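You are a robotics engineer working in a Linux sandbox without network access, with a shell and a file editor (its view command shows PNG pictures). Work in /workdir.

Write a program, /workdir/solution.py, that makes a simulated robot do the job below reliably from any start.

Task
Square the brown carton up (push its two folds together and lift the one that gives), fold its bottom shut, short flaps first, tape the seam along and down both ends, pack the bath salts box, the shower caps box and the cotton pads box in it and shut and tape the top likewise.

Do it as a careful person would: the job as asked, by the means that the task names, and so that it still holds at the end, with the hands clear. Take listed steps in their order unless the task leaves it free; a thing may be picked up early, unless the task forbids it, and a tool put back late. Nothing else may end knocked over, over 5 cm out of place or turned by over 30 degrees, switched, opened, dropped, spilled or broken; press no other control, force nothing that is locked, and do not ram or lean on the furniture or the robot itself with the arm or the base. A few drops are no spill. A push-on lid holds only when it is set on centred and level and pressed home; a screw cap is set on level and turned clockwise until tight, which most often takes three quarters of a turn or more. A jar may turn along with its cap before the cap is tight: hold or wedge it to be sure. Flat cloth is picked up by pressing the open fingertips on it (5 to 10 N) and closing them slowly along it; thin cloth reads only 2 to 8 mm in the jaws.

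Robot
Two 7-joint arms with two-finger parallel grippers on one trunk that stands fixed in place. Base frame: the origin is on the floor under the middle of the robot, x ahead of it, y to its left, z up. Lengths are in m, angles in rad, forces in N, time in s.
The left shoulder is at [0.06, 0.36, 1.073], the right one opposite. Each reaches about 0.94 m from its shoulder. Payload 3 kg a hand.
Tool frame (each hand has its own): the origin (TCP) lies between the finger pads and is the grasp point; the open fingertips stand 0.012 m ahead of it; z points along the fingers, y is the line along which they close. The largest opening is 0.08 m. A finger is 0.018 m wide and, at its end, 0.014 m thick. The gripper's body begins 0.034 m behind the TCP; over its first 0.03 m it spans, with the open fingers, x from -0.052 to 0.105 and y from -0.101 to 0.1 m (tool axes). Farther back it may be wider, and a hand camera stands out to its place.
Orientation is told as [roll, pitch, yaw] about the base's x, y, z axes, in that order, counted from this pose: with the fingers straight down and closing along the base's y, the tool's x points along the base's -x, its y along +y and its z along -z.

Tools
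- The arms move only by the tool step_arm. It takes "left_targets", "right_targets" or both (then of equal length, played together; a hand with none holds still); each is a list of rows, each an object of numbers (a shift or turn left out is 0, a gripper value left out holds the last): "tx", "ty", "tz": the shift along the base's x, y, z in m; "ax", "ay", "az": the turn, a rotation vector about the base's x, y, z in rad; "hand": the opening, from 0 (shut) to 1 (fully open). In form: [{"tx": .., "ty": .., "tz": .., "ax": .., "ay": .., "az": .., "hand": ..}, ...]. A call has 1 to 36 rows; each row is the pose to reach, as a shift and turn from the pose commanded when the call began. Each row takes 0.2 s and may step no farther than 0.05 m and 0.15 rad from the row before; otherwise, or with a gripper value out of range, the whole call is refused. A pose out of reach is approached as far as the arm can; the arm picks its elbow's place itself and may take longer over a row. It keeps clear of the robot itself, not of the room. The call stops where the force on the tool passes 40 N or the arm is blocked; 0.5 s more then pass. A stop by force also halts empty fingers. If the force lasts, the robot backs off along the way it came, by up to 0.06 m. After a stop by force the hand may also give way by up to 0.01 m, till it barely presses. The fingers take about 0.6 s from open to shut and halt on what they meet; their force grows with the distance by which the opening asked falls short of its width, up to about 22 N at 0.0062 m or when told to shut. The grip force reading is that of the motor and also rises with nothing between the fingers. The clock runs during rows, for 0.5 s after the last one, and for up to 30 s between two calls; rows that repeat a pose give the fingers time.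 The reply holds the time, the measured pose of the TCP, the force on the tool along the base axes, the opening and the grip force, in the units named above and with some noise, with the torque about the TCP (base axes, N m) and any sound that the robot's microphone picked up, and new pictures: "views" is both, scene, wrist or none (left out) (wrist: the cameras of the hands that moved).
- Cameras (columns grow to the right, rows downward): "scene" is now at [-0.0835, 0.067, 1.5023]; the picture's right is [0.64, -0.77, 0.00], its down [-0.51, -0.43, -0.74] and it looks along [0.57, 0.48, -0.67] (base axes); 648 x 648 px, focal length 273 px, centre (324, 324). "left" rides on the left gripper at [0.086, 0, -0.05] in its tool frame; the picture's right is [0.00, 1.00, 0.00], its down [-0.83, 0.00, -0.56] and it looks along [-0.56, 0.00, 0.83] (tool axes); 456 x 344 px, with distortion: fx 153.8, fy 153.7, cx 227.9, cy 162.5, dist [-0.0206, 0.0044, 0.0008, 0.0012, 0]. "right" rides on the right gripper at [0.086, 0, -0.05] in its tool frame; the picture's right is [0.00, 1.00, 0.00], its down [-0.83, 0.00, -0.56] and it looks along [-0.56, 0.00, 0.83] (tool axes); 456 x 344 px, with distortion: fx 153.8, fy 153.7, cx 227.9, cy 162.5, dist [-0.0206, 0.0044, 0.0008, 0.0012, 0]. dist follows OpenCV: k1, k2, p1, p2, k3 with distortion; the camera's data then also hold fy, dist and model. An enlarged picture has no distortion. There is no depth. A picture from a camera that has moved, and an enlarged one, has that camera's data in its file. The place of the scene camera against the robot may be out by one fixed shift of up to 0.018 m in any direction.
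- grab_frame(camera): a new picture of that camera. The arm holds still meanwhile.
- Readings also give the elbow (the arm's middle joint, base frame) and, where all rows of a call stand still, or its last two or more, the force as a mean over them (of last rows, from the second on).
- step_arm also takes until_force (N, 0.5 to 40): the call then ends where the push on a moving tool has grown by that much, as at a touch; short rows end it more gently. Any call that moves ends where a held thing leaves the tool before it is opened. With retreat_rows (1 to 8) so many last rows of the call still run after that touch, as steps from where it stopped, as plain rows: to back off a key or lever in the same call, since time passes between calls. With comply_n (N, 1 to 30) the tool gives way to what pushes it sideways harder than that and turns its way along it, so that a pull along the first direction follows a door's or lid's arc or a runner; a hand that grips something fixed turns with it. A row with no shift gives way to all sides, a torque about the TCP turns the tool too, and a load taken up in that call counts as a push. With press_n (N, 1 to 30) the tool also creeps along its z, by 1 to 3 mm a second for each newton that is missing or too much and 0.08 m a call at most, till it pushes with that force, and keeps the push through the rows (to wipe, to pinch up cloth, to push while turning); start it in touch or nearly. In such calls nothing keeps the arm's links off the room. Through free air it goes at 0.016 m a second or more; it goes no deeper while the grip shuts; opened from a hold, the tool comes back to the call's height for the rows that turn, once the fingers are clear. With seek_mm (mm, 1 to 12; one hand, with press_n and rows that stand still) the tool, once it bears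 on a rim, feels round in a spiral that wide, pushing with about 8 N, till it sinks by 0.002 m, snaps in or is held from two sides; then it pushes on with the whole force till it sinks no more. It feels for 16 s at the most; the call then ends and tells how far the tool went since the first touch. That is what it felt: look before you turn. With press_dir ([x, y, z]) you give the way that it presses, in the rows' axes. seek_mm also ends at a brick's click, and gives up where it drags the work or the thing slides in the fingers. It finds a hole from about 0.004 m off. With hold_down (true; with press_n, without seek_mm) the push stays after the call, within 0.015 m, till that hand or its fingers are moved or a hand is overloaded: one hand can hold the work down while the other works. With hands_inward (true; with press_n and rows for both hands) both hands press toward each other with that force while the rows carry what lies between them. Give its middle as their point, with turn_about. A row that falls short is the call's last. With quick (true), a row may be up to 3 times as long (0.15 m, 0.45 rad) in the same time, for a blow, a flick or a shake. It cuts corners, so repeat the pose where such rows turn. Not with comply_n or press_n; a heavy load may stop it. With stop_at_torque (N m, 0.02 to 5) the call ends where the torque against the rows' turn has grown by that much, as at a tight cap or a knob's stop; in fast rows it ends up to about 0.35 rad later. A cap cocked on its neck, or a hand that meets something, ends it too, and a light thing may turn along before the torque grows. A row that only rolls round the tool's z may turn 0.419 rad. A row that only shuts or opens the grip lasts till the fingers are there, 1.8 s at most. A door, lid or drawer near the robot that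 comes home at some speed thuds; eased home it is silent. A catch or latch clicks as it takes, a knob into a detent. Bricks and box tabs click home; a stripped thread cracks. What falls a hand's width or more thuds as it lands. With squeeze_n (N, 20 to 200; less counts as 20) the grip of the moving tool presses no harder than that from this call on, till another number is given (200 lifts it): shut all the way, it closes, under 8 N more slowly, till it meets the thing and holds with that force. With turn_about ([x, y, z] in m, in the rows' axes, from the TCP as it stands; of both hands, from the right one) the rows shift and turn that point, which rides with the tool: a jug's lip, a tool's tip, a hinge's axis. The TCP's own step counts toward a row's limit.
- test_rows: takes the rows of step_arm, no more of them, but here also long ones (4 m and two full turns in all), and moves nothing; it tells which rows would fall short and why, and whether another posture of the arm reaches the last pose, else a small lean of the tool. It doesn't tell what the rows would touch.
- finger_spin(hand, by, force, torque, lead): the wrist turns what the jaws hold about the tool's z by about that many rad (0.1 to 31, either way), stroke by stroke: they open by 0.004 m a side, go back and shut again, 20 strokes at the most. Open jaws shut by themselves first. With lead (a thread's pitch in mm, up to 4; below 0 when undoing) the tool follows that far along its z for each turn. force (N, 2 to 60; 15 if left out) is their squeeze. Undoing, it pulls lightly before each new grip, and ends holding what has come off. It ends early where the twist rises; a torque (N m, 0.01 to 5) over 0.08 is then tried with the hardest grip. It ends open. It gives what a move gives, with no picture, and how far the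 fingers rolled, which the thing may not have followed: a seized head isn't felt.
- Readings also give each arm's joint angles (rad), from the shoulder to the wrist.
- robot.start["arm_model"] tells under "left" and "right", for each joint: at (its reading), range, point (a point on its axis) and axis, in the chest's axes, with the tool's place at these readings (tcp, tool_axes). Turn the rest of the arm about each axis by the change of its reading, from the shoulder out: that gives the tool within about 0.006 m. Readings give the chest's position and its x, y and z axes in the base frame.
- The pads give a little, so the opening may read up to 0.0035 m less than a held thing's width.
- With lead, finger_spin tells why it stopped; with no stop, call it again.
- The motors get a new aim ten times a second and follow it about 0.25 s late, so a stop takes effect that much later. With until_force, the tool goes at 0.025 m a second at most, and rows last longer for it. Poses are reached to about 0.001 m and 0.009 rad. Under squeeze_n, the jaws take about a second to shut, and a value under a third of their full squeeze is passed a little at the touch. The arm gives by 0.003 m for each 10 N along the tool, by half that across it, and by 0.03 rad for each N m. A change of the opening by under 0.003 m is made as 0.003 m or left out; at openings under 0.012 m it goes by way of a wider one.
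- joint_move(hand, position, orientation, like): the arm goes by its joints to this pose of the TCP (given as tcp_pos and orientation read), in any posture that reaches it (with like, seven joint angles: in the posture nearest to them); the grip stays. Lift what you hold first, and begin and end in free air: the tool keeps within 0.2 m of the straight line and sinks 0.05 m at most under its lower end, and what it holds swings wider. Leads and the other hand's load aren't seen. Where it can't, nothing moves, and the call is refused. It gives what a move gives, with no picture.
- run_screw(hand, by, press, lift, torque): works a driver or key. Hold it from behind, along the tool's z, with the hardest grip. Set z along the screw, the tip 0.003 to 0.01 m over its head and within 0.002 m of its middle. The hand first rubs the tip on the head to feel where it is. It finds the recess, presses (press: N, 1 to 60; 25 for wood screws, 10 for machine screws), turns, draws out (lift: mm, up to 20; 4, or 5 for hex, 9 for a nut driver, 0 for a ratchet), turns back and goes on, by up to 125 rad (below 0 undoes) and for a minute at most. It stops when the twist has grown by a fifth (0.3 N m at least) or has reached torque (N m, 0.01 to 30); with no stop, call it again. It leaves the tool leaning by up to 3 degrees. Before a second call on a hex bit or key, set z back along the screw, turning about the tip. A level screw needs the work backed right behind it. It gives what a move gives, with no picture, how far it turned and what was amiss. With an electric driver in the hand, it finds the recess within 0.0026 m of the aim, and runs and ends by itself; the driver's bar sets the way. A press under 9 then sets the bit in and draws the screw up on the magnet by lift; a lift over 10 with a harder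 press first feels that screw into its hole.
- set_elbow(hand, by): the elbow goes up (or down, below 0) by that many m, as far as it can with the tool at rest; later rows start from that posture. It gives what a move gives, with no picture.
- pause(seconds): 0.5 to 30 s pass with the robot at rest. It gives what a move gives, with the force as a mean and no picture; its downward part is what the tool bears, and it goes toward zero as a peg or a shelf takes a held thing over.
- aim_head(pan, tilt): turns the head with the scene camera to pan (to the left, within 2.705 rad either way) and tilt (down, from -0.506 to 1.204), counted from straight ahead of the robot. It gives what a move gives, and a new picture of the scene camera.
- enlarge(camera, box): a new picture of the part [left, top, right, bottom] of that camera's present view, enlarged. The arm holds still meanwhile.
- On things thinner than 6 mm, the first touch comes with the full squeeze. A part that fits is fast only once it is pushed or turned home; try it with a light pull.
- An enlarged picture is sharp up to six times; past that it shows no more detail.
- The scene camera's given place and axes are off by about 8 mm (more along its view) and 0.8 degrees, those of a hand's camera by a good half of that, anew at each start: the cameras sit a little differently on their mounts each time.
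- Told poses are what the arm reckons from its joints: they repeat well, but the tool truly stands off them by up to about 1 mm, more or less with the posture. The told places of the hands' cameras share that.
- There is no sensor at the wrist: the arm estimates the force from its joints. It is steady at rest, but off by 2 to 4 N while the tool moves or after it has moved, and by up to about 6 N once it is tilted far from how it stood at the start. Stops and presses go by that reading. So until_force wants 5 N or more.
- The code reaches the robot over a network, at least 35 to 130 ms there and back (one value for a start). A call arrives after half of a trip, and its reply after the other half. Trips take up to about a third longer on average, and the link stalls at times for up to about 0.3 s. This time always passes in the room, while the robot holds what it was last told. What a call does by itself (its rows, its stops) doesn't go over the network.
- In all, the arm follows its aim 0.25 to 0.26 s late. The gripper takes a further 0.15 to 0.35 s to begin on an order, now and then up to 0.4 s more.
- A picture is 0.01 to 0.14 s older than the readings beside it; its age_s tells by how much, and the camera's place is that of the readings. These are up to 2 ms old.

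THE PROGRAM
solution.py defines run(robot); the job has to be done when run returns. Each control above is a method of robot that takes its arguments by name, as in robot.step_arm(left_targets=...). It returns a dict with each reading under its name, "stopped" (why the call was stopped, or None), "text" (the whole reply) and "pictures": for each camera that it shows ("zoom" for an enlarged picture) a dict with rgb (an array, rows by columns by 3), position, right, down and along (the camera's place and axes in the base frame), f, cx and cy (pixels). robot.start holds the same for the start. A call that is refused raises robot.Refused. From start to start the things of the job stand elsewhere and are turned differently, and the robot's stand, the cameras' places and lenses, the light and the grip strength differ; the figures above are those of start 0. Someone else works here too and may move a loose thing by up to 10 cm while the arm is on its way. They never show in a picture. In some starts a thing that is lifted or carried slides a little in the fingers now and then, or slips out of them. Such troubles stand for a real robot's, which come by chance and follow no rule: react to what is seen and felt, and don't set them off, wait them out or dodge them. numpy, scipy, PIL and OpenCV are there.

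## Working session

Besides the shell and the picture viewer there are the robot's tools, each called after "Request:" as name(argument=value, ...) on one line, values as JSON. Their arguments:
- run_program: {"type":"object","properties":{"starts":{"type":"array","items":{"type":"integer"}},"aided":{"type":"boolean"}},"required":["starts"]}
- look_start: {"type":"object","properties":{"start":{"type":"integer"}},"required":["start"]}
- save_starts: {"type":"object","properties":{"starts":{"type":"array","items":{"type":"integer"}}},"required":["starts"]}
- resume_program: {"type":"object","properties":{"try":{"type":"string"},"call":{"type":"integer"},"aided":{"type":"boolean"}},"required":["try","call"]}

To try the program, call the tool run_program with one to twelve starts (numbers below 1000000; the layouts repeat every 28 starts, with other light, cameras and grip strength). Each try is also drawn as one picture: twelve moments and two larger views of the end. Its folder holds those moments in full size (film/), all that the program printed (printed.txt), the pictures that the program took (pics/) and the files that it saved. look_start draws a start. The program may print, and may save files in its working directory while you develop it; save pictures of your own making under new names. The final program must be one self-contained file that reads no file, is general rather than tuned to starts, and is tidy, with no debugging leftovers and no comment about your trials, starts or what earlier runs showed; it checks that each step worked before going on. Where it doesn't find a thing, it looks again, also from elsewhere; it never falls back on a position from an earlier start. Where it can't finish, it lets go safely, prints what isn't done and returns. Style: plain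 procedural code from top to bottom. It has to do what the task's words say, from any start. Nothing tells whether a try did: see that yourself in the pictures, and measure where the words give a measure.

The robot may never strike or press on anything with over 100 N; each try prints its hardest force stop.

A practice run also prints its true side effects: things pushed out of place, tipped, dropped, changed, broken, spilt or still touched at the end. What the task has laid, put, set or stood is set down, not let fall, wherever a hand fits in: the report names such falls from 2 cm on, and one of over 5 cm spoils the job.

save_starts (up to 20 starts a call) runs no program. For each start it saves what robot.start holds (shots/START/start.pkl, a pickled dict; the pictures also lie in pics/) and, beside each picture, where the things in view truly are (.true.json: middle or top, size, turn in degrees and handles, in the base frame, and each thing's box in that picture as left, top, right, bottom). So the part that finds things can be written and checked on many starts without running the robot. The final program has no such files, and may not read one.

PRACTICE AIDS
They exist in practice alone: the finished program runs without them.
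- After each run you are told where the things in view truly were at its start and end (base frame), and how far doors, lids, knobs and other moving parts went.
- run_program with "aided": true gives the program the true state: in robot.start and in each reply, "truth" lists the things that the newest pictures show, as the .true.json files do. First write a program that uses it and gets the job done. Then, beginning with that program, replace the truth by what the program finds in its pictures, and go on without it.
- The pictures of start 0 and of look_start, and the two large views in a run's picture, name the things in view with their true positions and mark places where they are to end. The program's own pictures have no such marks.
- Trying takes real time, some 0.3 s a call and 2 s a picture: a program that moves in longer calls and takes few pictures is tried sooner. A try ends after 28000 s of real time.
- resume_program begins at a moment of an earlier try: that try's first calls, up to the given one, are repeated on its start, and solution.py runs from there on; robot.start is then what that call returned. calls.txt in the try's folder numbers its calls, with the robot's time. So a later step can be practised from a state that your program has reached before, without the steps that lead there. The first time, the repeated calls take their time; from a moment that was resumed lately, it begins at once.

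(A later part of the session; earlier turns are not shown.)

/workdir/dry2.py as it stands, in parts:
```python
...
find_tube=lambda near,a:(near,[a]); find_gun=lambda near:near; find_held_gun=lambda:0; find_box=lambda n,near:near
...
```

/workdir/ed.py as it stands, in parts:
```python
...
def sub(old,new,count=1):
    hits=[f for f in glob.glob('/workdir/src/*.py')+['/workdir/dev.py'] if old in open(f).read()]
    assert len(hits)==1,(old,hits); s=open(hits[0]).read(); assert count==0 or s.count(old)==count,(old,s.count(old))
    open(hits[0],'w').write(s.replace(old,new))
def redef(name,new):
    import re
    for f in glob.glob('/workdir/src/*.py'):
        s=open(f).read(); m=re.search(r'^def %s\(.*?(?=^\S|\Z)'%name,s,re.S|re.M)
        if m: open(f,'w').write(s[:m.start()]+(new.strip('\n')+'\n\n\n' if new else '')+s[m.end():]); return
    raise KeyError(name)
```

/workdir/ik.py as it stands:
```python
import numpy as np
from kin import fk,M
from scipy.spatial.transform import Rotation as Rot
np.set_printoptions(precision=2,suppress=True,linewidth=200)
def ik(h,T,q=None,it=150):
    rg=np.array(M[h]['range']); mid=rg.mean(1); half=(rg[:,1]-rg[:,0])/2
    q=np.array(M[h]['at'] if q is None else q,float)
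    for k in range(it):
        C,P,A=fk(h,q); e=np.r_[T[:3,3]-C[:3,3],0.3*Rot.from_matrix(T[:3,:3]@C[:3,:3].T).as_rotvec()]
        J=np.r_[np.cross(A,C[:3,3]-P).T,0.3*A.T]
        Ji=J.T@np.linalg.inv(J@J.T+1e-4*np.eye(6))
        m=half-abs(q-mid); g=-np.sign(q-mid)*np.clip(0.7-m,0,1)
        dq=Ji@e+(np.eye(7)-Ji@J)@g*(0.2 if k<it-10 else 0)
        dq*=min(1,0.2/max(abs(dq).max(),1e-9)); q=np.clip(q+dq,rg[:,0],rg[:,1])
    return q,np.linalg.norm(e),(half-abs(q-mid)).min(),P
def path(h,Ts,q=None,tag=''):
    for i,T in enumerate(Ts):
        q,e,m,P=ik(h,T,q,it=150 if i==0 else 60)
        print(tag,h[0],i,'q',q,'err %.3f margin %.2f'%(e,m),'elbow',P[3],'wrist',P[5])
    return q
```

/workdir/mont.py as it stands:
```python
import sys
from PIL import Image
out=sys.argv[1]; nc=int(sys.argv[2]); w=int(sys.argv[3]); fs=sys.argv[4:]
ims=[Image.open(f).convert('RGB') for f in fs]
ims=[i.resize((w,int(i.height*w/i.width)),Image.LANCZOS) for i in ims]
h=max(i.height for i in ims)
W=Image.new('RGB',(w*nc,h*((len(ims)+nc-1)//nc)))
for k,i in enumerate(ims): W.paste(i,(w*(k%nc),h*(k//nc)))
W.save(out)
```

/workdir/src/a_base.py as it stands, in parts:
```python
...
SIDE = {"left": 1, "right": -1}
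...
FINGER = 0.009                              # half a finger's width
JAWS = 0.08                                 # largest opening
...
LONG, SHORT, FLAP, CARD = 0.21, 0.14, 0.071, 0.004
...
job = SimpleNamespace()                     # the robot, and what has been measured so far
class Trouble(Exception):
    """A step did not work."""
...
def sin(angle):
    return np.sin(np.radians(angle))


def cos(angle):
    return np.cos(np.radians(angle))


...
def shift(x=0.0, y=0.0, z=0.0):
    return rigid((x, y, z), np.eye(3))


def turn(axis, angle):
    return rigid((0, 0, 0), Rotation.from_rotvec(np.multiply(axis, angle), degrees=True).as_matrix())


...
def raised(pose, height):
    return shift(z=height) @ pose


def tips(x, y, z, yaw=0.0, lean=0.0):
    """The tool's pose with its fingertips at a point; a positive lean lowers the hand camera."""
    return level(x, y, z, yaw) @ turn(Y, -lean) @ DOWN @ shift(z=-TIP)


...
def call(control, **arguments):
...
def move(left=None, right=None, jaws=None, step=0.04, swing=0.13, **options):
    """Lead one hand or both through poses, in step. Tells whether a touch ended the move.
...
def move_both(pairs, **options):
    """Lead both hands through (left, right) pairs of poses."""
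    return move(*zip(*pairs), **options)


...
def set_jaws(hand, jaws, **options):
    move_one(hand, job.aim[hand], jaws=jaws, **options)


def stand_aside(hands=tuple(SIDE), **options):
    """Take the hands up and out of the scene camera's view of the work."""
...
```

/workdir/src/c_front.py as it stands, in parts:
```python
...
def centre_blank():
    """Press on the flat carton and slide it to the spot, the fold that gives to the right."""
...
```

```bash
cd /workdir && cat src/e_tape.py src/f_pack.py src/z_run.py dev.py mk.sh ed.py
```

```text
# ---------------------------------------------------------------- taping

WALL = LONG / 2 + CARD + ROLLER_RADIUS      # the roller's axis when it touches an end wall


def pick_gun():
    """Grasp the handle with a finger against the roll, which keeps the gun from twisting in the jaws."""
    job.gun = find_gun(job.gun)
    for _ in range(4):
        grasp = job.gun @ shift(0.002) @ GUN_GRASP
        behind = job.gun @ shift(-0.008) @ GUN_GRASP
        move(right=job.gun @ shift(-0.008, -0.06, 0.14) @ GUN_GRASP, jaws=0.55)
        before, job.gun = job.gun, find_gun(job.gun)
        if np.linalg.norm(apply(job.gun, HANDLE) - apply(before, HANDLE)) > 0.004:
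            continue
        move(right=[raised(behind, 0.1), raised(behind, 0.05)], step=0.025)
        if not move(right=behind, step=0.005, until_force=8):
            set_jaws("right", 0.35)
            move(right=grasp, step=0.003)
            set_jaws("right", 0, squeeze_n=200)
            if 0.018 < opening("right") < 0.026:
                move(right=raised(grasp, 0.03), step=0.005)
                job.held = inverse(GUN_GRASP)
                return
            set_jaws("right", 0.55)
        move(right=raised(job.aim["right"], 0.1), step=0.02)
    raise Trouble("the tape gun cannot be grasped")


def put_gun_back():
    down = job.gun @ inverse(job.held)
    move(right=[raised(down, 0.2), raised(down, 0.025)], step=0.02, swing=0.06)
    move(right=down, step=0.004, until_force=10)
    set_jaws("right", 0.55)
    move(right=[job.aim["right"] @ shift(0.006), raised(down, 0.1) @ shift(0.006)], step=0.02)
    stand_aside(["right"])


def gun_pose(end, x, z, slant):
    """The right hand with the roller over the seam's line; the handle slants back from upright."""
    roller = job.carton @ shift(x, 0, RIM[end] + CARD / 2 + z)
    return roller @ turn(X, 90) @ turn(Z, slant - 90) @ shift(*-ROLLER) @ inverse(job.held)


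def roll_to(end, *points, step=0.005):
    """Lead the roller through (x, z, slant) points. Tells what was heard on the way."""
    way = []
    for point in points:
        count = 1 + int(abs(point[2] - job.roller[2]) / 3)
        way += [gun_pose(end, *one) for one in np.linspace(job.roller, point, count + 1)[1:]]
        job.roller = point
    job.heard = ""
    move(right=way, step=step, swing=0.06)
    return job.heard


def tape_wall(end, side, heights, slant, pushes):
    """Press the roller on an end wall, harder until the tape is heard to pull, at two heights."""
    taken = []
    for z in heights:
        pulled = False
        while not pulled:
            pulled = "rip" in roll_to(end, (side * (WALL - pushes[0]), z, slant), step=0.003)
            if pulled or len(pushes) == 1:
                break
            pushes = pushes[1:]
        taken.append(pulled)
    return all(taken)


def lay_strip(end):
    """Run one strip up the far wall, along the seam and down the near wall, and cut it."""
    job.roller = (WALL + 0.012, 0.08, 0)
    move(right=[raised(job.aim["right"], 0.12), outward("right", gun_pose(end, 0, 0.09, 0), 0.12, 0),
                gun_pose(end, 0.02, 0.09, 0)], step=0.02, swing=0.06)
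    find_held_gun()
    move(right=gun_pose(end, *job.roller), step=0.02, swing=0.06)
    holding = job.carton @ tips(-0.07, 0, RIM[end] - 0.008)
    move([raised(holding, 0.13), raised(holding, 0.07)], jaws=1)
    move(holding, step=0.008)

    roll_to(end, (WALL + 0.008, -0.04, 0), step=0.015)
    far = tape_wall(end, 1, (-0.04, -0.012), 0, (0.008, 0.012, 0.016, 0.02))
    over, on = ROLLER_RADIUS + 0.008, ROLLER_RADIUS - 0.003
    roll_to(end, (WALL + 0.002, -0.006, 0), (WALL, over, 0), (0.102, over, 0), step=0.008)
    roll_to(end, (0.102, on, 0), (0.075, on, 0), step=0.004)
    move(raised(holding, 0.06), step=0.015)
    move(outward("left", holding, 0.2, 0.06))
    roll_to(end, (-0.04, on, 10))
    holding = shift(*0.04 * job.carton[:3, 0]) @ at_long_flap(end, "left", 90, 45, 0.025)
    move([outward("left", holding, 0.1, 0.07), raised(holding, 0.02)], jaws=0.6)
    move(raised(holding, -0.006), step=0.005)
    roll_to(end, (-0.104, on, 10))
    roll_to(end, (-0.112, over, 15), (-WALL - 0.008, over, 50), (-WALL - 0.008, -0.014, 85), step=0.012)
    near = tape_wall(end, -1, (-0.014, -0.04), 85, (0.003, 0.005, 0.007, 0.01))

    heard = roll_to(end, (-WALL - 0.001, -0.04, 85), (-WALL - 0.001, -0.04, 33), step=0.012)
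    if "snap" not in heard:
        heard += roll_to(end, (-WALL, -0.04, 25))
    heard += roll_to(end, (-WALL - 0.025, -0.03, 33), (-WALL - 0.025, 0.06, 33), step=0.015)
    move(outward("left", holding, 0.05, 0.07), step=0.02)
    stand_aside(["left"])
    move(right=outward("right", gun_pose(end, -0.05, 0.09, 20), 0.22, 0), step=0.02, swing=0.06)
    return far and near and "snap" in heard


def tape(end):
    pick_gun()
    done = lay_strip(end)
    put_gun_back()
    job.carton, _, long = find_carton(job.carton, end, short=90, long=90)
    if not done or min(long) < 80:
        raise Trouble("the tape does not hold")


# ---------------------------------------------------------------- packing

def turn_over():
    """Take the carton by its long walls, roll it end over end and set it down on its bottom."""
    half, droop = SHORT / 2 - 0.003, 12
    start, aloft, end = raised(job.carton, 0.102), raised(lengthwise(), 0.16), raised(lengthwise(), 0.066)
    move_both([clamp(raised(start, 0.12), 0.16, -180, -droop), clamp(raised(start, 0.03), 0.095, -180, -droop)], jaws=1)
    move_both([clamp(start, 0.09, -180, -droop), clamp(start, half, -180, -droop)], step=0.006)
    move_both([clamp(aloft, half, roll, droop * cos(roll)) for roll in range(-180, 1, 15)], step=0.015)
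    move_both([clamp(raised(end, 0.03), half, 0, droop)], step=0.015)
    move_both([clamp(end, half, 0, droop)], step=0.004, until_force=8)
    move_both([clamp(raised(end, 0.005), 0.09, 0, droop), clamp(raised(end, 0.14), 0.14, 0, droop)], step=0.02)
    stand_aside()
    job.carton = find_carton(lengthwise(), "top")[0]


def spread_long_flaps():
    """Bend the top's long flaps outward, where the hand can press them down as it reaches in."""
    def hands(out, z):
        return [job.carton @ tips(0, side * out, RIM["top"] + z, -90 * side, 25) for side in (1, -1)]

    move_both([hands(0.09, 0.13), hands(0.06, 0.1)], jaws=1)
    move_both([hands(0.046, 0.075), hands(0.046, 0.055)], step=0.02)
    move_both([hands(0.072 + 0.055 * sin(angle) - 0.01 * cos(angle), 0.055 * cos(angle) + 0.006 * sin(angle))
               for angle in range(0, 91, 10)], step=0.012)
    call("pause", seconds=1)
    move_both([hands(0.13, 0.1)], step=0.02)
    stand_aside()


def put_in(name, yaw, height):
    """Set a box into the far (yaw 0) or near (yaw -180) end, the fingertips going down to a height."""
    length, width, _ = BOXES[name]
    while not pick_box(name, job.boxes[name], 0.011, 0.01):
        draw_nearer(name, job.boxes[name])
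    inside = job.carton @ turn(Z, yaw) @ tips(0.041, 0, height)
    lifted = raised(job.aim["left"], job.table + 0.22 - job.aim["left"][2, 3])
    move([lifted, job.carton @ tips(0, 0.2, 0.22, yaw / 2), raised(inside, 0.22 - height)], step=0.03)
    move(raised(inside, 0.05), step=0.015)
    move(inside, step=0.006)
    set_jaws("left", (width + 0.012) / JAWS)
    move(raised(inside, 0.15), step=0.02)
    stand_aside(["left"])


def pack():
    spread_long_flaps()
    for name, yaw, height in (("bath salts box", 0, 0.056), ("shower caps box", 0, 0.081), ("cotton pads box", -180, 0.056)):
        job.carton = find_carton(job.carton, "top", long=-45)[0]
        put_in(name, yaw, height)
    job.carton = find_carton(job.carton, "top", long=-45)[0]

    def hands(angle):
        return [at_long_flap("top", hand, angle, max(15, 8 - angle), 0.047) for hand in SIDE]

    move_both([[outward(hand, pose, 0.06, 0.06) for hand, pose in zip(SIDE, hands(-62))], hands(-62)], jaws=1)
    move_both([hands(angle) for angle in range(-50, 15, 16)], step=0.012)
    move_both([hands(-35)], step=0.02)
    stand_aside()
    job.carton = find_carton(job.carton, "top")[0]


STEPS = [
    ("calibrate the scene camera", calibrate_camera),
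    ("feel the table", feel_table),
    ("choose a work spot", choose_spot),
    ("move the boxes aside", make_room),
    ("slide the flat carton to the spot", centre_blank),
    ("square the carton up", square_up),
    ("stand it bottom up", stand_up),
    ("fold the bottom's short flaps", fold_short_flaps, "bottom"),
    ("fold the bottom's long flaps", fold_long_flaps, "bottom"),
    ("tape the bottom", tape, "bottom"),
    ("turn the carton over", turn_over),
    ("pack the three boxes", pack),
    ("fold the top's short flaps", fold_short_flaps, "top"),
    ("fold the top's long flaps", fold_long_flaps, "top"),
    ("tape the top", tape, "top"),
]


def begin(robot):
    vars(job).clear()
    job.robot, job.reading, job.heard = robot, robot.start, ""
    job.aim = {hand: measured(hand) for hand in SIDE}
    job.camera_error = np.zeros(6)
    job.table = 0.74                        # a common table height, good until it has been felt


# ================= dev tail
import pickle, time, traceback
np.set_printoptions(precision=3,suppress=True,linewidth=200)
DV=SimpleNamespace(n=0,T={},k=0)
def log(*a):
    with open('log.txt','a') as f: f.write(' '.join(str(x) for x in a)+'\n')
def mm(p): return '('+','.join('%d'%round(1000*x) for x in p)+')'
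def cstate():
    T=DV.T
    if 'back wall' not in T: return ''
    a=lambda n:'%d'%T[n]['now'] if n in T else '-'
    return 'w%.0f b:%s t:%s'%(T['back wall']['now'],','.join(a(n+' bottom flap') for n in ('left','right','front','back')),','.join(a(n+' top flap') for n in ('left','right','front','back')))
_call=call
def call(control,**kw):
    r=_call(control,**kw); DV.n+=1
    for t in r.get('truth',[]): DV.T[t['name'].replace('brown carton ','')]=t
    known=('time_s','left_','right_','chest','head pan','left joints allow','right joints allow','stops so far')
    extra=[l for l in r['text'].split('\n') if l and not l.startswith(known) and 'it has an f' not in l and l!='taken']
    extra=['touch' if 'as much as was asked' in e else e for e in extra]
    if extra and control!='aim_head': log('   [%d]'%DV.n,' / '.join(e.split('; the commanded pose')[0].replace(' (the readings are from after the stop)','')[:170] for e in extra))
    if control in('step_arm','pause'):
        import sys; f=sys._getframe(1)
        while f.f_code.co_name in('move','move_both','move_one','set_jaws'): f=f.f_back
        with open('trace.txt','a') as o: o.write('%d %s:%d '%(DV.n,f.f_code.co_name,f.f_lineno)+' '.join('%s%s f%s o%.1f/%.0f'%(h[0].upper(),mm(r[h+'_tcp_pos']),mm(np.array(r[h+'_force'])/1000),r[h+'_opening']*1000,r[h+'_finger_force']) for h in SIDE)+' '+cstate()+'\n')
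    with open('replies.pkl','ab') as f: pickle.dump({**{k:v for k,v in job.reading.items() if k!='pictures'},'truth':dict(DV.T),'n':DV.n},f)
    return r
_fit=fit
def fit(picture,signs,shape,guess,spread):
    v,q=_fit(picture,signs,shape,guess,spread); DV.q=q
    im=picture['rgb'].copy(); cs=cv2.findContours(silhouette(picture,shape(*v)),cv2.RETR_LIST,cv2.CHAIN_APPROX_NONE)[0]; cv2.drawContours(im,cs,-1,(255,255,0),1)
    cv2.putText(im,'%d q%.2f'%(DV.n,q),(5,30),0,1,(255,255,255),2); cv2.imwrite('fit_%03d.jpg'%DV.n,im[...,::-1])
    return v,q
_find=find
def find(name,*a,**k):
    out=_find(name,*a,**k); p=out[0]; t=DV.T.get({'carton':'brown carton','tape gun':'red tape gun'}.get(name,name)); e=''
    if t:
        c=np.array(t['centre'])+(.07*np.array([cos(t['yaw']),sin(t['yaw']),0]) if name=='carton' else 0)
        e='err%s %.1f z%.1f'%(mm(p[:2,3]-c[:2]),wrap(heading(p)-t['yaw'],180),1000*(job.table-t['foot_top_z'][0]))+(' tilt%d'%t['tilt'] if t['tilt'] else '')
    log(DV.n,name[:6],mm(p[:2,3]),'%.0f q%.2f'%(heading(p),DV.q),e); return out
_fit_carton=fit_carton
def fit_carton(shape,near,angles,spreads):
    p,v=_fit_carton(shape,near,angles,spreads); T=DV.T; e=''
    if 'back wall' in T:
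        c=np.array(T['brown carton']['centre'])
        if len(v)>1: c=(c+T['back wall']['centre'])/2
        x=T['back bottom flap']['axis']; e='err%s %.1f'%(mm(p[:2,3]-c[:2]),wrap(heading(p)-np.degrees(np.arctan2(x[1],x[0])),180))
    log(DV.n,'CARTON',mm(p[:2,3]),'%.0f q%.2f'%(heading(p),DV.q),v.round(),e,cstate()); return p,v
def run(robot):
    if 'left_tcp_pos' not in robot.start: robot.start.update(robot.pause(seconds=.5))
    begin(robot)
    if STATE: s=pickle.loads(__import__('zlib').decompress(bytes.fromhex(STATE))); DV.n=s.pop('n'); vars(job).update(s); job.overview['rgb']=np.zeros((648,648,3),np.uint8)
    try:
        for i,(name,step,*args) in list(enumerate(STEPS))[FIRST:LAST+1]:
            log('== %d %s @%d t%.0f'%(i,name,DV.n,job.reading['time_s'])); step(*args)
            s={k:v for k,v in vars(job).items() if k not in('robot','reading')}; s['n']=DV.n; s['overview']={k:v for k,v in job.overview.items() if k!='rgb'}
            if 'inside' in s: s['inside']=s['inside'].astype(np.float16)
            pickle.dump(s,open('state%d.pkl'%(i+1),'wb'))
            if step is choose_spot: log('spot',mm(job.spot[:3,3]),'%.0f'%heading(job.spot),'cam',mm(job.camera_error),'tint',job.table_tint)
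        log('== END @%d t%.0f'%(DV.n,job.reading['time_s']),cstate())
    except Exception as e:
        log('FAIL @%d'%DV.n,repr(e)[:200],[(f.name,f.lineno) for f in traceback.extract_tb(e.__traceback__)][1:],cstate(),job.reading['left_joint angles'],job.reading['right_joint angles'])
        look_at(np.array([.64,0,.85]),.45)
#!/bin/bash
# mk.sh final | mk.sh LAST [FIRST trydir]
cd /workdir; cat src/*.py > solution.py
[ "$1" = final ] && exit
python3 - "$@" <<'P'
import sys,pickle
a=sys.argv[1:]; st=''
if len(a)>1:
    b=open(f'runs/{a[2]}/state{a[1]}.pkl','rb').read(); st=__import__('zlib').compress(b).hex(); print('resume',a[2],'call',pickle.loads(b)['n'])
open('solution.py','a').write(open('dev.py').read()+f'FIRST,LAST={a[1] if st else 0},{a[0]}\nSTATE="{st}"\n')
P
import glob
def sub(old,new,count=1):
    hits=[f for f in glob.glob('/workdir/src/*.py')+['/workdir/dev.py'] if old in open(f).read()]
    assert len(hits)==1,(old,hits); s=open(hits[0]).read(); assert count==0 or s.count(old)==count,(old,s.count(old))
    open(hits[0],'w').write(s.replace(old,new))
def redef(name,new):
    import re
    for f in glob.glob('/workdir/src/*.py'):
        s=open(f).read(); m=re.search(r'^def %s\(.*?(?=^\S|\Z)'%name,s,re.S|re.M)
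        if m: open(f,'w').write(s[:m.start()]+(new.strip('\n')+'\n\n\n' if new else '')+s[m.end():]); return
    raise KeyError(name)
```

```bash
cd /workdir && ls runs | tail -8; for s in 14 4 27; do echo == $s; grep -E "open_blank|square_up" runs/044_start$s/trace.txt | sed 's/o[0-9.]*\/[0-9-]*//g'; grep -B3 -A1 "== 5" runs/044_start$s/log.txt; done
```

```text
043_start14
043_start15
043_start27
043_start4
044_start14
044_start15
044_start27
044_start4
== 14
75 open_blank:686 L(632,125,766) f(-2,0,0)  R(633,-266,766) f(1,0,0)  w178 b:0,0,0,0 t:0,-,0,0
76 open_blank:687 L(632,125,746) f(-2,0,2)  R(633,-266,747) f(2,0,1)  w178 b:0,0,0,0 t:0,-,0,0
77 open_blank:689 L(632,114,746) f(-1,0,2)  R(633,-255,746) f(0,0,0)  w178 b:0,0,0,0 t:0,-,0,0
78 open_blank:690 L(634,113,746) f(0,23,5)  R(633,-253,748) f(2,-25,1)  w178 b:0,0,0,0 t:0,-,0,0
79 open_blank:698 L(634,113,746) f(-2,25,6)  R(634,-253,755) f(2,-25,-1)  w174 b:0,0,0,0 t:0,-,0,0
80 open_blank:698 L(634,113,746) f(-1,21,5)  R(633,-250,771) f(2,-21,2)  w168 b:0,0,0,0 t:0,-,0,0
81 open_blank:698 L(634,114,745) f(0,14,5)  R(634,-246,789) f(2,-15,1)  w160 b:0,0,0,0 t:0,-,0,0
82 open_blank:698 L(632,115,746) f(0,6,0)  R(633,-237,805) f(2,-6,2)  w149 b:0,0,0,0 t:0,-,0,0
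83 open_blank:698 L(633,114,747) f(-1,2,0)  R(633,-218,798) f(2,-5,0)  w155 b:0,0,0,0 t:0,-,0,0
84 open_blank:698 L(633,118,747) f(-1,6,0)  R(634,-202,792) f(0,-10,4)  w138 b:0,0,0,0 t:0,-,0,0
85 open_blank:698 L(633,119,749) f(-1,6,-2)  R(634,-171,822) f(2,-8,7)  w114 b:0,0,0,0 t:0,-,0,0
86 open_blank:698 L(633,120,749) f(0,6,0)  R(634,-137,837) f(-2,-6,20)  w95 b:0,0,0,0 t:0,-,0,0
87 open_blank:699 L(631,151,748) f(-3,4,0)  R(634,-102,842) f(-3,-1,25)  w80 b:0,0,0,0 t:0,-,0,0
88 open_blank:700 L(630,357,948) f(-1,1,-1)  R(634,-100,842) f(0,3,23)  w79 b:0,0,0,0 t:0,-,0,0
89 square_up:713 L(631,357,948) f(0,1,0)  R(633,-56,828) f(-3,-3,12)  w45 b:0,0,0,0 t:0,-,0,0
90 square_up:714 L(631,357,948) f(0,1,0)  R(634,-55,828) f(-2,-3,14)  w45 b:0,0,0,0 t:0,-,0,0
91 square_up:715 L(631,357,948) f(-1,2,0)  R(633,-168,888) f(1,0,-1)  w91 b:0,0,0,0 t:0,-,0,0
== 4 slide the flat carton to the spot @66 t90
68 carton (662,-80) 91 q0.94 err(4,1) 1.8 z0.4
74 carton (633,-70) 91 q0.94 err(3,1) 0.8 z0.4
== 5 square the carton up @74 t105
93 CARTON (633,-23) -89 q0.97 [89.] err(2,1) -0.0 w91 b:0,0,0,0 t:0,0,0,0
== 4
89 open_blank:686 L(647,36,768) f(1,-2,1)  R(583,-350,768) f(1,-1,3)  w178 b:0,0,0,0 t:0,-,0,0
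90 open_blank:687 L(647,36,746) f(1,-2,1)  R(583,-351,747) f(2,0,2)  w178 b:0,0,0,0 t:0,-,0,0
91 open_blank:689 L(646,24,747) f(1,1,0)  R(585,-339,747) f(0,0,1)  w178 b:0,0,0,0 t:0,-,0,0
92 open_blank:690 L(647,24,747) f(3,26,4)  R(586,-337,748) f(-4,-26,2)  w178 b:0,0,0,0 t:0,-,0,0
93 open_blank:698 L(648,24,747) f(3,26,4)  R(585,-337,757) f(-2,-24,1)  w174 b:0,0,0,0 t:0,-,0,0
94 open_blank:698 L(647,24,747) f(5,22,2)  R(586,-335,771) f(-1,-22,2)  w168 b:0,0,0,0 t:0,-,0,0
95 open_blank:698 L(647,26,747) f(3,16,2)  R(587,-330,790) f(-2,-16,2)  w160 b:0,0,0,0 t:0,-,0,0
96 open_blank:698 L(645,25,746) f(2,4,-1)  R(588,-321,806) f(0,-4,1)  w150 b:0,0,0,0 t:0,-,0,0
97 open_blank:698 L(647,30,746) f(2,9,0)  R(591,-309,801) f(0,-14,6)  w146 b:0,0,0,0 t:0,-,0,0
98 open_blank:698 L(650,39,747) f(5,25,0)  R(595,-302,799) f(-7,-35,18)  w147 b:0,0,0,0 t:0,-,0,0
99 open_blank:698 L(651,42,747) f(1,2,1)  R(596,-299,804) f(0,-2,2)  w148 b:0,0,0,0 t:0,-,0,0
76 carton (647,-400) 66 q0.93 err(2,-1) 0.9 z0.0
82 carton (616,-160) 66 q0.93 err(2,-2) 1.1 z0.0
88 carton (616,-157) 82 q0.93 err(2,0) 0.6 z0.0
== 5 square the carton up @88 t138
   [99] stopped in row 2 (right hand): the force on the tool passed its limit at 45 N
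== 27
63 open_blank:686 L(578,284,765) f(0,0,0)  R(678,-95,766) f(0,0,1)  w178 b:0,0,0,0 t:0,-,0,0
64 open_blank:687 L(577,284,745) f(0,-1,0)  R(678,-95,746) f(0,0,1)  w178 b:0,0,0,0 t:0,-,0,0
65 open_blank:689 L(580,272,745) f(0,0,0)  R(675,-83,746) f(1,0,2)  w178 b:0,0,0,0 t:0,-,0,0
66 open_blank:690 L(581,271,745) f(-7,24,5)  R(676,-84,748) f(6,-22,1)  w177 b:0,0,0,0 t:0,-,0,0
67 open_blank:698 L(581,271,745) f(-6,24,4)  R(676,-83,755) f(6,-23,2)  w174 b:0,0,0,0 t:0,-,0,0
68 open_blank:698 L(581,271,745) f(-4,19,4)  R(676,-81,770) f(6,-20,3)  w168 b:0,0,0,0 t:0,-,0,0
69 open_blank:698 L(581,272,745) f(-4,13,3)  R(674,-77,789) f(2,-13,3)  w160 b:0,0,0,0 t:0,-,0,0
70 open_blank:698 L(580,273,746) f(-2,6,-2)  R(672,-67,805) f(3,-5,3)  w149 b:0,0,0,0 t:0,-,0,0
71 open_blank:698 L(581,273,746) f(-1,1,-2)  R(666,-47,797) f(2,-2,2)  w154 b:0,0,0,0 t:0,-,0,0
72 open_blank:698 L(580,276,747) f(-1,6,-2)  R(663,-32,792) f(3,-8,6)  w138 b:0,0,0,0 t:0,-,0,0
73 open_blank:698 L(580,279,748) f(-1,6,-1)  R(656,-3,823) f(2,-8,13)  w115 b:0,0,0,0 t:0,-,0,0
74 open_blank:698 L(580,280,747) f(-6,1,5)  R(651,18,832) f(2,-1,4)  w104 b:0,0,0,0 t:0,-,0,0
== 4 slide the flat carton to the spot @54 t69
56 carton (639,53) 105 q0.94 err(2,1) 0.5 z0.3
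62 carton (628,95) 106 q0.93 err(2,0) 0.8 z0.3
== 5 square the carton up @62 t85
   [74] stopped in row 5 (right hand): the force on the tool passed its limit at 54 N
```

```bash
cd /workdir && ls runs/044_start4 runs/044_start4/film | head -70 | tr '\n' ' '; ls runs/044_start4/pics | tail -2; ls runs/044_start27/pics | tail -2; python3 mont.py pics/m.png 2 1300 $(ls runs/044_start4/pics/*zoom.png | tail -1) $(ls runs/044_start27/pics/*zoom.png | tail -1)
```

```text
runs/044_start4: calls.txt film film.png fit_017.jpg fit_021.jpg fit_024.jpg fit_026.jpg fit_028.jpg fit_030.jpg fit_032.jpg fit_042.jpg fit_044.jpg fit_054.jpg fit_062.jpg fit_064.jpg fit_074.jpg fit_076.jpg fit_082.jpg fit_088.jpg log.txt pics printed.txt replies.pkl solution.py state1.pkl state2.pkl state3.pkl state4.pkl state5.pkl trace.txt  runs/044_start4/film: 00_0s.png 01_15s.png 02_24s.png 03_30s.png 04_37s.png 05_51s.png 06_64s.png 07_75s.png 08_92s.png 09_107s.png 10_128s.png 11_154s.png 118_zoom.json
118_zoom.png
088_zoom.json
088_zoom.png
```

View /workdir/pics/m.png

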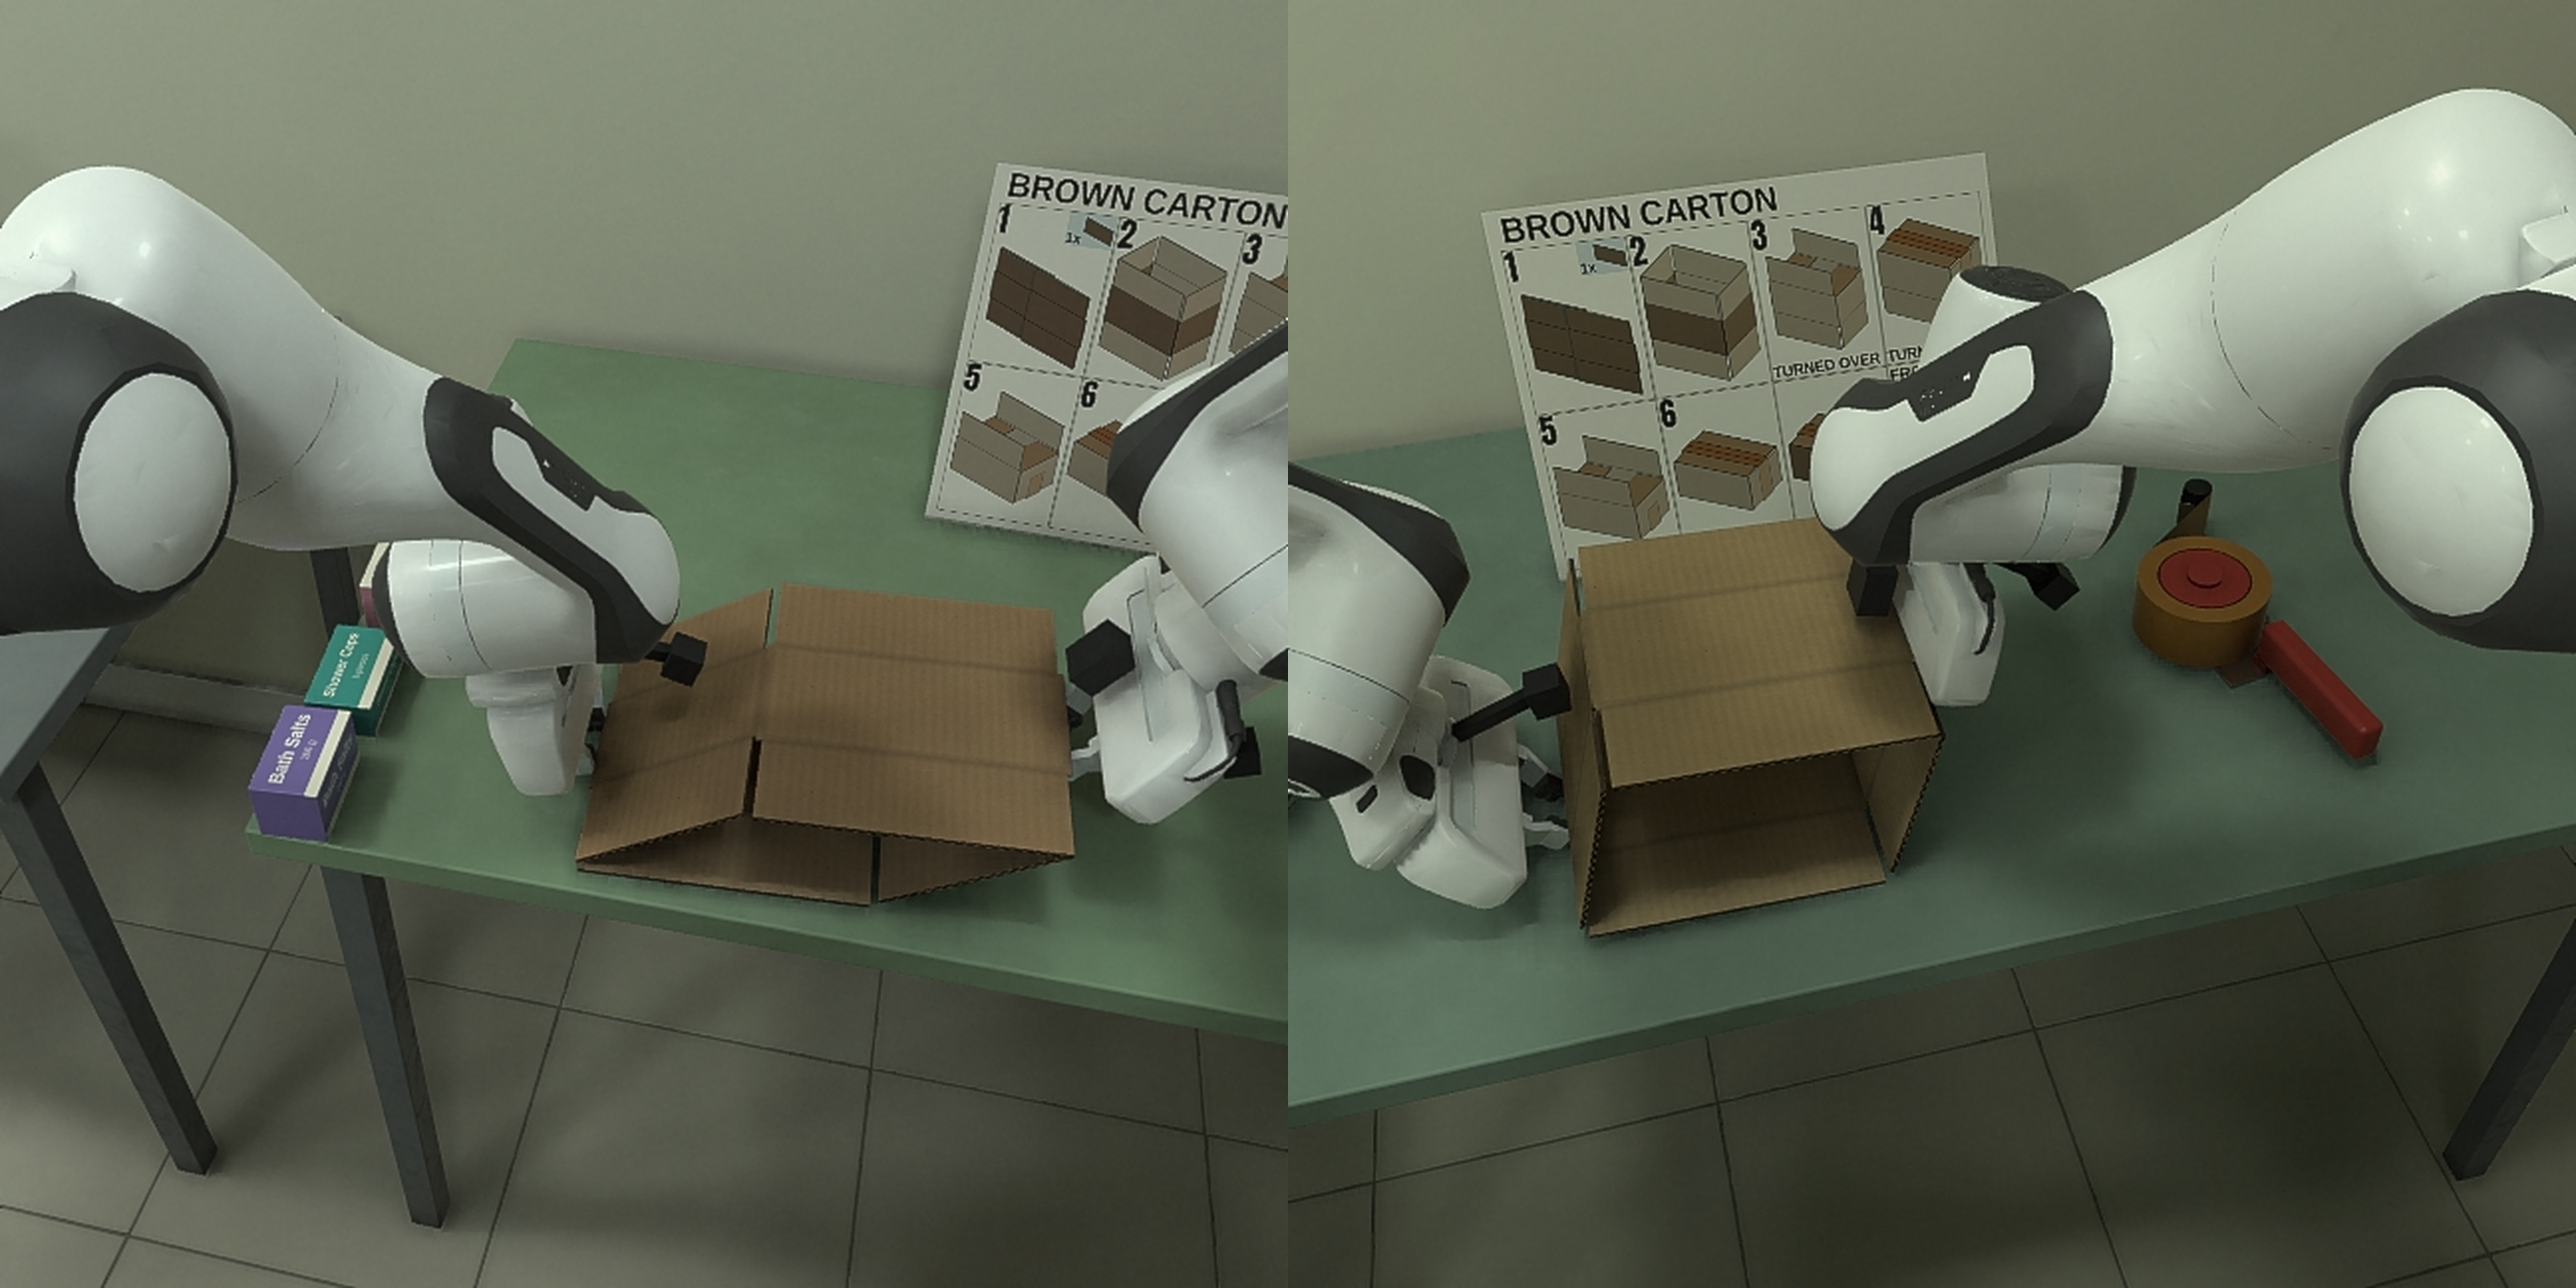

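```bash
cd /workdir
python3 - <<'E'
from ed import *
redef('at_fixed_fold','''
def at_fixed_fold(angle, push):
    """The left hand on the table against the fold that stays down; it leans away as the wall rises."""
    lean = np.interp(angle, (30, 84), (0, 35))
    height = 0.0025 + 2 * FINGER * sin(lean)
    wall = max(0.0, height - CARD - CARD * cos(angle)) * cos(angle) / sin(angle) - CARD * sin(angle)
    return job.carton @ tips(wall + push - LONG / 2, 0, height, 0, lean) @ shift(FINGER)
''')
redef('at_rising_fold','''
def at_rising_fold(angle, push, press=0.0):
    """The right hand astride the fold that gives: one fingertip on the top, the other outside the wall."""
    gap, tilt = 0.4 * JAWS, 22
    under = gap * sin(tilt) - CARD
    wall = max((CARD - under * cos(angle)) / sin(angle), (CARD * sin(angle + tilt) - under * sin(tilt)) / cos(tilt))
    outer_tip = shift(LONG / 2 + SHORT * cos(angle) + wall - push, 0, CARD + SHORT * sin(angle) - under - press)
    return job.carton @ outer_tip @ turn(Y, tilt) @ tips(-gap / 2, 0, 0, 90)
''')
redef('over_square','')
redef('open_blank','''
def open_blank():
    """Push the two folds together, lift the one that gives and fold it well past square."""
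    def hands(angle, push, press=0.0):
        return at_fixed_fold(angle, push), at_rising_fold(angle, push, press)

    flat = 2.7
    move_both([[raised(pose, height) for pose in hands(flat, -0.012)] for height in (0.15, 0.02)], jaws=0.4)
    if move_both([hands(flat, -0.012)], step=0.005, until_force=8):
        return
    move_both([hands(flat, 0)], step=0.006)
    move_both([hands(flat, 0.013)], step=0.003)
    if min(np.linalg.norm(job.reading[hand + "_force"][:2]) for hand in SIDE) < 10:
        return
    for stage in ((6, 0.013), (12, 0.011), (20, 0.007), (30, 0.004), (40, 0.003, 0.001), (50, 0.003, 0.001),
                  (60, 0.003, 0.002), (72, 0.003, 0.003), (84, 0.003, 0.011)):
        move_both([hands(*stage)], step=0.008)
    # From here on the right hand presses the carton on the table, and the left makes way for the wall.
    move(at_fixed_fold(84, -0.03), at_rising_fold(96, 0.001, 0.011), step=0.008)
    move([raised(at_fixed_fold(84, -0.08), 0.08), raised(at_fixed_fold(60, -0.2), 0.2)])
    for angle, press in ((103, 0.008), (110, 0.006), (117, 0.004), (124, 0.003), (131, 0.002)):
        move(right=at_rising_fold(angle, 0, press), step=0.008)
    call("pause", seconds=10)
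    move(right=[at_rising_fold(angle, 0, -lift) for angle, lift in ((115, 0.002), (100, 0.006), (80, 0.03))], step=0.015)
''')
redef('square_up','''
def square_up():
    """Open the carton so that it springs back to square."""
    for _ in range(3):
        open_blank()
        stand_aside()
        job.carton, (job.opened,) = find_tube(job.carton, 85)
        if abs(job.opened - 90) < 12:
            return
        centre_blank()
    raise Trouble("the carton does not stay square")
''')
E
./mk.sh 5 5 044_start4; cat dry2.py | head -60
```

```text
resume 044_start4 call 88
# kinematic + clearance dry run of the carton steps for several spots
import sys,numpy as np
sys.path.insert(0,'/workdir')
from ik import ik; from kin import fk,M
src=''.join(open(f).read() for f in sorted(__import__('glob').glob('/workdir/src/*.py'))); exec(src)
A=np.arange(0,360,30)
HAND=np.vstack([CUBE*[.036,.202,.065]+[0,0,-.0675],CUBE*[.024,.04,.037]+[-.04,0,-.0635],apply(shift(*MARK)@turn(Y,MARK_TILT),CUBE*.024),CUBE*[.018,.108,0]+[0,0,.012]]+[disc(-Z*z,r) for z,r in((.11,.044),(.14,.044),(.165,.05),(.2,.05),(.25,.05))])
class R:
    class Refused(Exception): pass
    def __init__(s): s.q={h:np.array(M[h]['at']) for h in SIDE}; s.T={h:fk(h,s.q[h])[0] for h in SIDE}; s.start=s.rep(); s.low={}; s.bad={}
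    def rep(s):
        r=dict(stopped=None,text='heard: rip snap')
        for h in SIDE: r[h+'_tcp_pos']=s.T[h][:3,3]; r[h+'_orientation']=Rotation.from_matrix((s.T[h]@DOWN)[:3,:3]).as_euler('xyz'); r[h+'_force']=[20,0,0]; r[h+'_opening']=.052 if h=='left' else .022
        return r
    def pause(s,**k): return s.rep()
    def step_arm(s,**k):
        f=sys._getframe(2)
        while f.f_code.co_name in('move','move_both','move_one','set_jaws','roll_to','stand_aside'): f=f.f_back
        for h in SIDE:
            C=s.T[h]; key='%s:%d%s'%(f.f_code.co_name[:9],f.f_lineno,h[0])
            for w in k.get(h+'_targets',[]):
                v=np.array(list(w.values())); T=rigid(C[:3,3]+v[:3],Rotation.from_rotvec(v[3:6]).as_matrix()@C[:3,:3])
                s.q[h],e,m,P=ik(h,T,s.q[h],it=13); s.T[h]=T; m=min(m,s.q[h][3]-.45)-e*10
                if m<.2 and m<s.bad.get(key,(9,))[0]: s.bad[key]=(round(m,2),s.q[h].round(1))
                p=apply(inverse(job.spot)@T,HAND); l=p[p[:,2]<.061]
                if len(l) and np.abs(l[:,1]).max()>max(.24,s.low.get(key,0)): s.low[key]=round(float(np.abs(l[:,1]).max()),3)
                if p[p[:,0]>-.2,2].min(initial=1)<.001: s.bad[key+'TABLE']=(p[:,2].min().round(3),)
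        return s.rep()
find_carton=lambda near,end,short=0,long=0:(near,[short]*2,[long]*2)
find_tube=lambda near,a:(near,[a]); find_gun=lambda near:near; find_held_gun=lambda:0; find_box=lambda n,near:near
def check_packed(*a): return True
def seam_taped(*a): return True
for a in sys.argv[1:]:
    r,b=map(float,a.split(',')); rb=R(); begin(rb); job.table=.735; job.spot=turn(Z,b)@shift(r,0,job.table); job.carton=job.spot@turn(Z,-90)
    job.gun=level(.72,-.5+b*.015,.765,10+b); job.boxes={n:job.spot@shift(-.08+.08*i,.32) for i,n in enumerate(BOXES)}
    stand_aside()
    for n,st,*ar in STEPS[5:]: st(*ar)
    print('==',a); [print('  ',k,*v) for k,v in rb.bad.items()]
print({k:v for k,v in rb.low.items() if k[:4] not in('pick','put_')})
```

Request:
resume_program(try="044_start4", call=88, aided=true)

```text
start 4: the program ran to its end; ended at 172 s after 19 calls; force stops 0; side effects: none; picture: runs/045_start4/film.png
truly, at the start (base frame, m): bath salts box middle [0.608, -0.108, 0.757], turned -98.0 degrees; brown carton inside top [0.637, -0.318, 0.806], turned -115.0 degrees; shower caps box middle [0.728, -0.003, 0.748], turned 4.0 degrees; cotton pads box middle [0.849, -0.218, 0.759], turned 169.0 degrees; brown carton back bottom flap middle [0.539, -0.427, 0.743], turned to 0.0 degrees (shut 90.0, open 0.0); brown carton right bottom flap middle [0.528, -0.46, 0.737], turned to -0.0 degrees (shut 90.0, open 0.0); brown carton front bottom flap middle [0.599, -0.3, 0.734], turned to 0.0 degrees (shut 90.0, open 0.0); brown carton back wall middle [0.615, -0.463, 0.743], turned to 178.0 degrees (shut 90.0, open 0.0); brown carton left bottom flap middle [0.617, -0.27, 0.741], turned to 0.0 degrees (shut 90.0, open 0.0); brown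 carton left wall middle [0.69, -0.304, 0.741], turned to 2.0 degrees (shut 90.0, open 0.0); brown carton back top flap middle [0.691, -0.498, 0.743], turned to 0.0 degrees (shut 90.0, open 0.0); brown carton left top flap middle [0.762, -0.338, 0.741], turned to 0.0 degrees (shut 90.0, open 0.0)
truly, at the end (base frame, m): bath salts box middle [0.601, 0.246, 0.757], turned -8.0 degrees; brown carton inside top [0.583, -0.081, 0.806], turned -99.0 degrees; shower caps box middle [0.709, 0.226, 0.748], turned -8.0 degrees; cotton pads box middle [0.815, 0.196, 0.759], turned 172.0 degrees; brown carton right bottom flap middle [0.518, -0.248, 0.737], turned to -0.0 degrees (shut 90.0, open 0.0); brown carton back bottom flap middle [0.519, -0.212, 0.743], turned to 0.0 degrees (shut 90.0, open 0.0); brown carton back wall middle [0.602, -0.226, 0.743], turned to 178.0 degrees (shut 90.0, open 0.0)
truly, parts that move: brown carton back bottom flap turns from 90 (shut) to 0 (open) degrees: 0 at the start, 0 to 0 on the way, 0 at the end; brown carton right bottom flap turns from 90 (shut) to 0 (open) degrees: -0 at the start, -0 to -0 on the way, -0 at the end; brown carton front bottom flap turns from 90 (shut) to 0 (open) degrees: 0 at the start, 0 to 0.1 on the way, 0.1 at the end; brown carton back wall turns from 90 (shut) to 0 (open) degrees: 178 at the start, 178 to 178 on the way, 178 at the end; brown carton left bottom flap turns from 90 (shut) to 0 (open) degrees: 0 at the start, 0 to 0 on the way, 0 at the end; brown carton left wall turns from 90 (shut) to 0 (open) degrees: 2 at the start, 2 to 2 on the way, 2 at the end; brown carton back top flap turns from 90 (shut) to 0 (open) degrees: 0 at the start, 0 to 0 on the way, 0 at the end; brown carton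 left top flap turns from 90 (shut) to 0 (open) degrees: 0 at the start, 0 to 0 on the way, 0 at the end
```

```bash
cd /workdir && cat > tr.sh <<'E'
#!/bin/bash
# tr.sh trydir pattern
grep -E "${2:-.}" runs/$1/trace.txt | sed -E 's/ o[0-9.]*\/[0-9-]*//g; s/ b:0,0,0,0 t:0,.,0,0//; s/^([0-9]+ .{6})[a-z_]*/\1/'
E
chmod +x tr.sh; cat runs/045_start4/log.txt; ./tr.sh 045_start4
```

```text
== 5 square the carton up @88 t138
   [90] touch
92 CARTON (627,-88) -99 q0.96 [1.] err(2,0) 0.0 w178 b:0,0,0,0 t:0,-,0,0
94 carton (616,-158) 82 q0.93 err(2,0) 0.8 z0.0
   [96] touch
98 CARTON (627,-88) -99 q0.97 [0.] err(2,0) 0.2 w178 b:0,0,0,0 t:0,-,0,0
100 carton (616,-158) 82 q0.93 err(2,0) 0.8 z0.0
   [102] touch
104 CARTON (627,-88) -99 q0.97 [0.] err(2,0) 0.2 w178 b:0,0,0,0 t:0,-,0,0
106 carton (616,-157) 81 q0.93 err(2,0) 0.4 z0.0
FAIL @106 Trouble('the carton does not stay square') [('square_up', 716)] w178 b:0,0,0,0 t:0,-,0,0 [0.173, -0.178, -0.063, 2.239, -0.007, 1.082, -0.028] [0.099, -0.513, -0.295, 2.527, -0.154, 1.114, 0.051]
89 open_b:688 L(647,35,767) f(1,-2,2) R(586,-329,772) f(1,-1,3) w178
90 open_b:689 L(647,36,749) f(2,-2,0) R(586,-330,755) f(0,1,5) w178
91 stand_:210 L(548,307,1083) f(1,-2,0) R(442,-445,1084) f(0,0,1) w178
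95 open_b:688 L(647,36,765) f(1,-2,1) R(586,-330,771) f(0,0,1) w178
96 open_b:689 L(648,36,750) f(1,-1,0) R(586,-329,755) f(1,0,2) w178
97 stand_:210 L(547,306,1084) f(2,-2,1) R(442,-446,1083) f(1,1,1) w178
101 open_b:688 L(647,36,766) f(0,-1,1) R(586,-330,772) f(0,0,2) w178
102 open_b:689 L(648,36,750) f(1,-1,1) R(586,-330,756) f(-1,0,4) w178
103 stand_:210 L(548,307,1083) f(1,0,0) R(442,-446,1084) f(0,1,1) w178
```

```bash
cd /workdir && python3 - <<'E'
from ed import *
sub("    gap, tilt = 0.4 * JAWS, 22\n    under = gap * sin(tilt) - CARD","    tilt = 9\n    under = JAWS * sin(tilt) - CARD")
sub("tips(-gap / 2, 0, 0, 90)","tips(-JAWS / 2, 0, 0, 90)")
sub("flat = 2.7","flat = 3.7")
sub("for height in (0.15, 0.02)], jaws=0.4)\n","for height in (0.15, 0.02)], jaws=1)\n    set_jaws(\"left\", 0.4)\n")
sub("((6, 0.013), (12","((7, 0.013), (12")
E
./mk.sh 5 5 044_start4
```

```text
resume 044_start4 call 88
```

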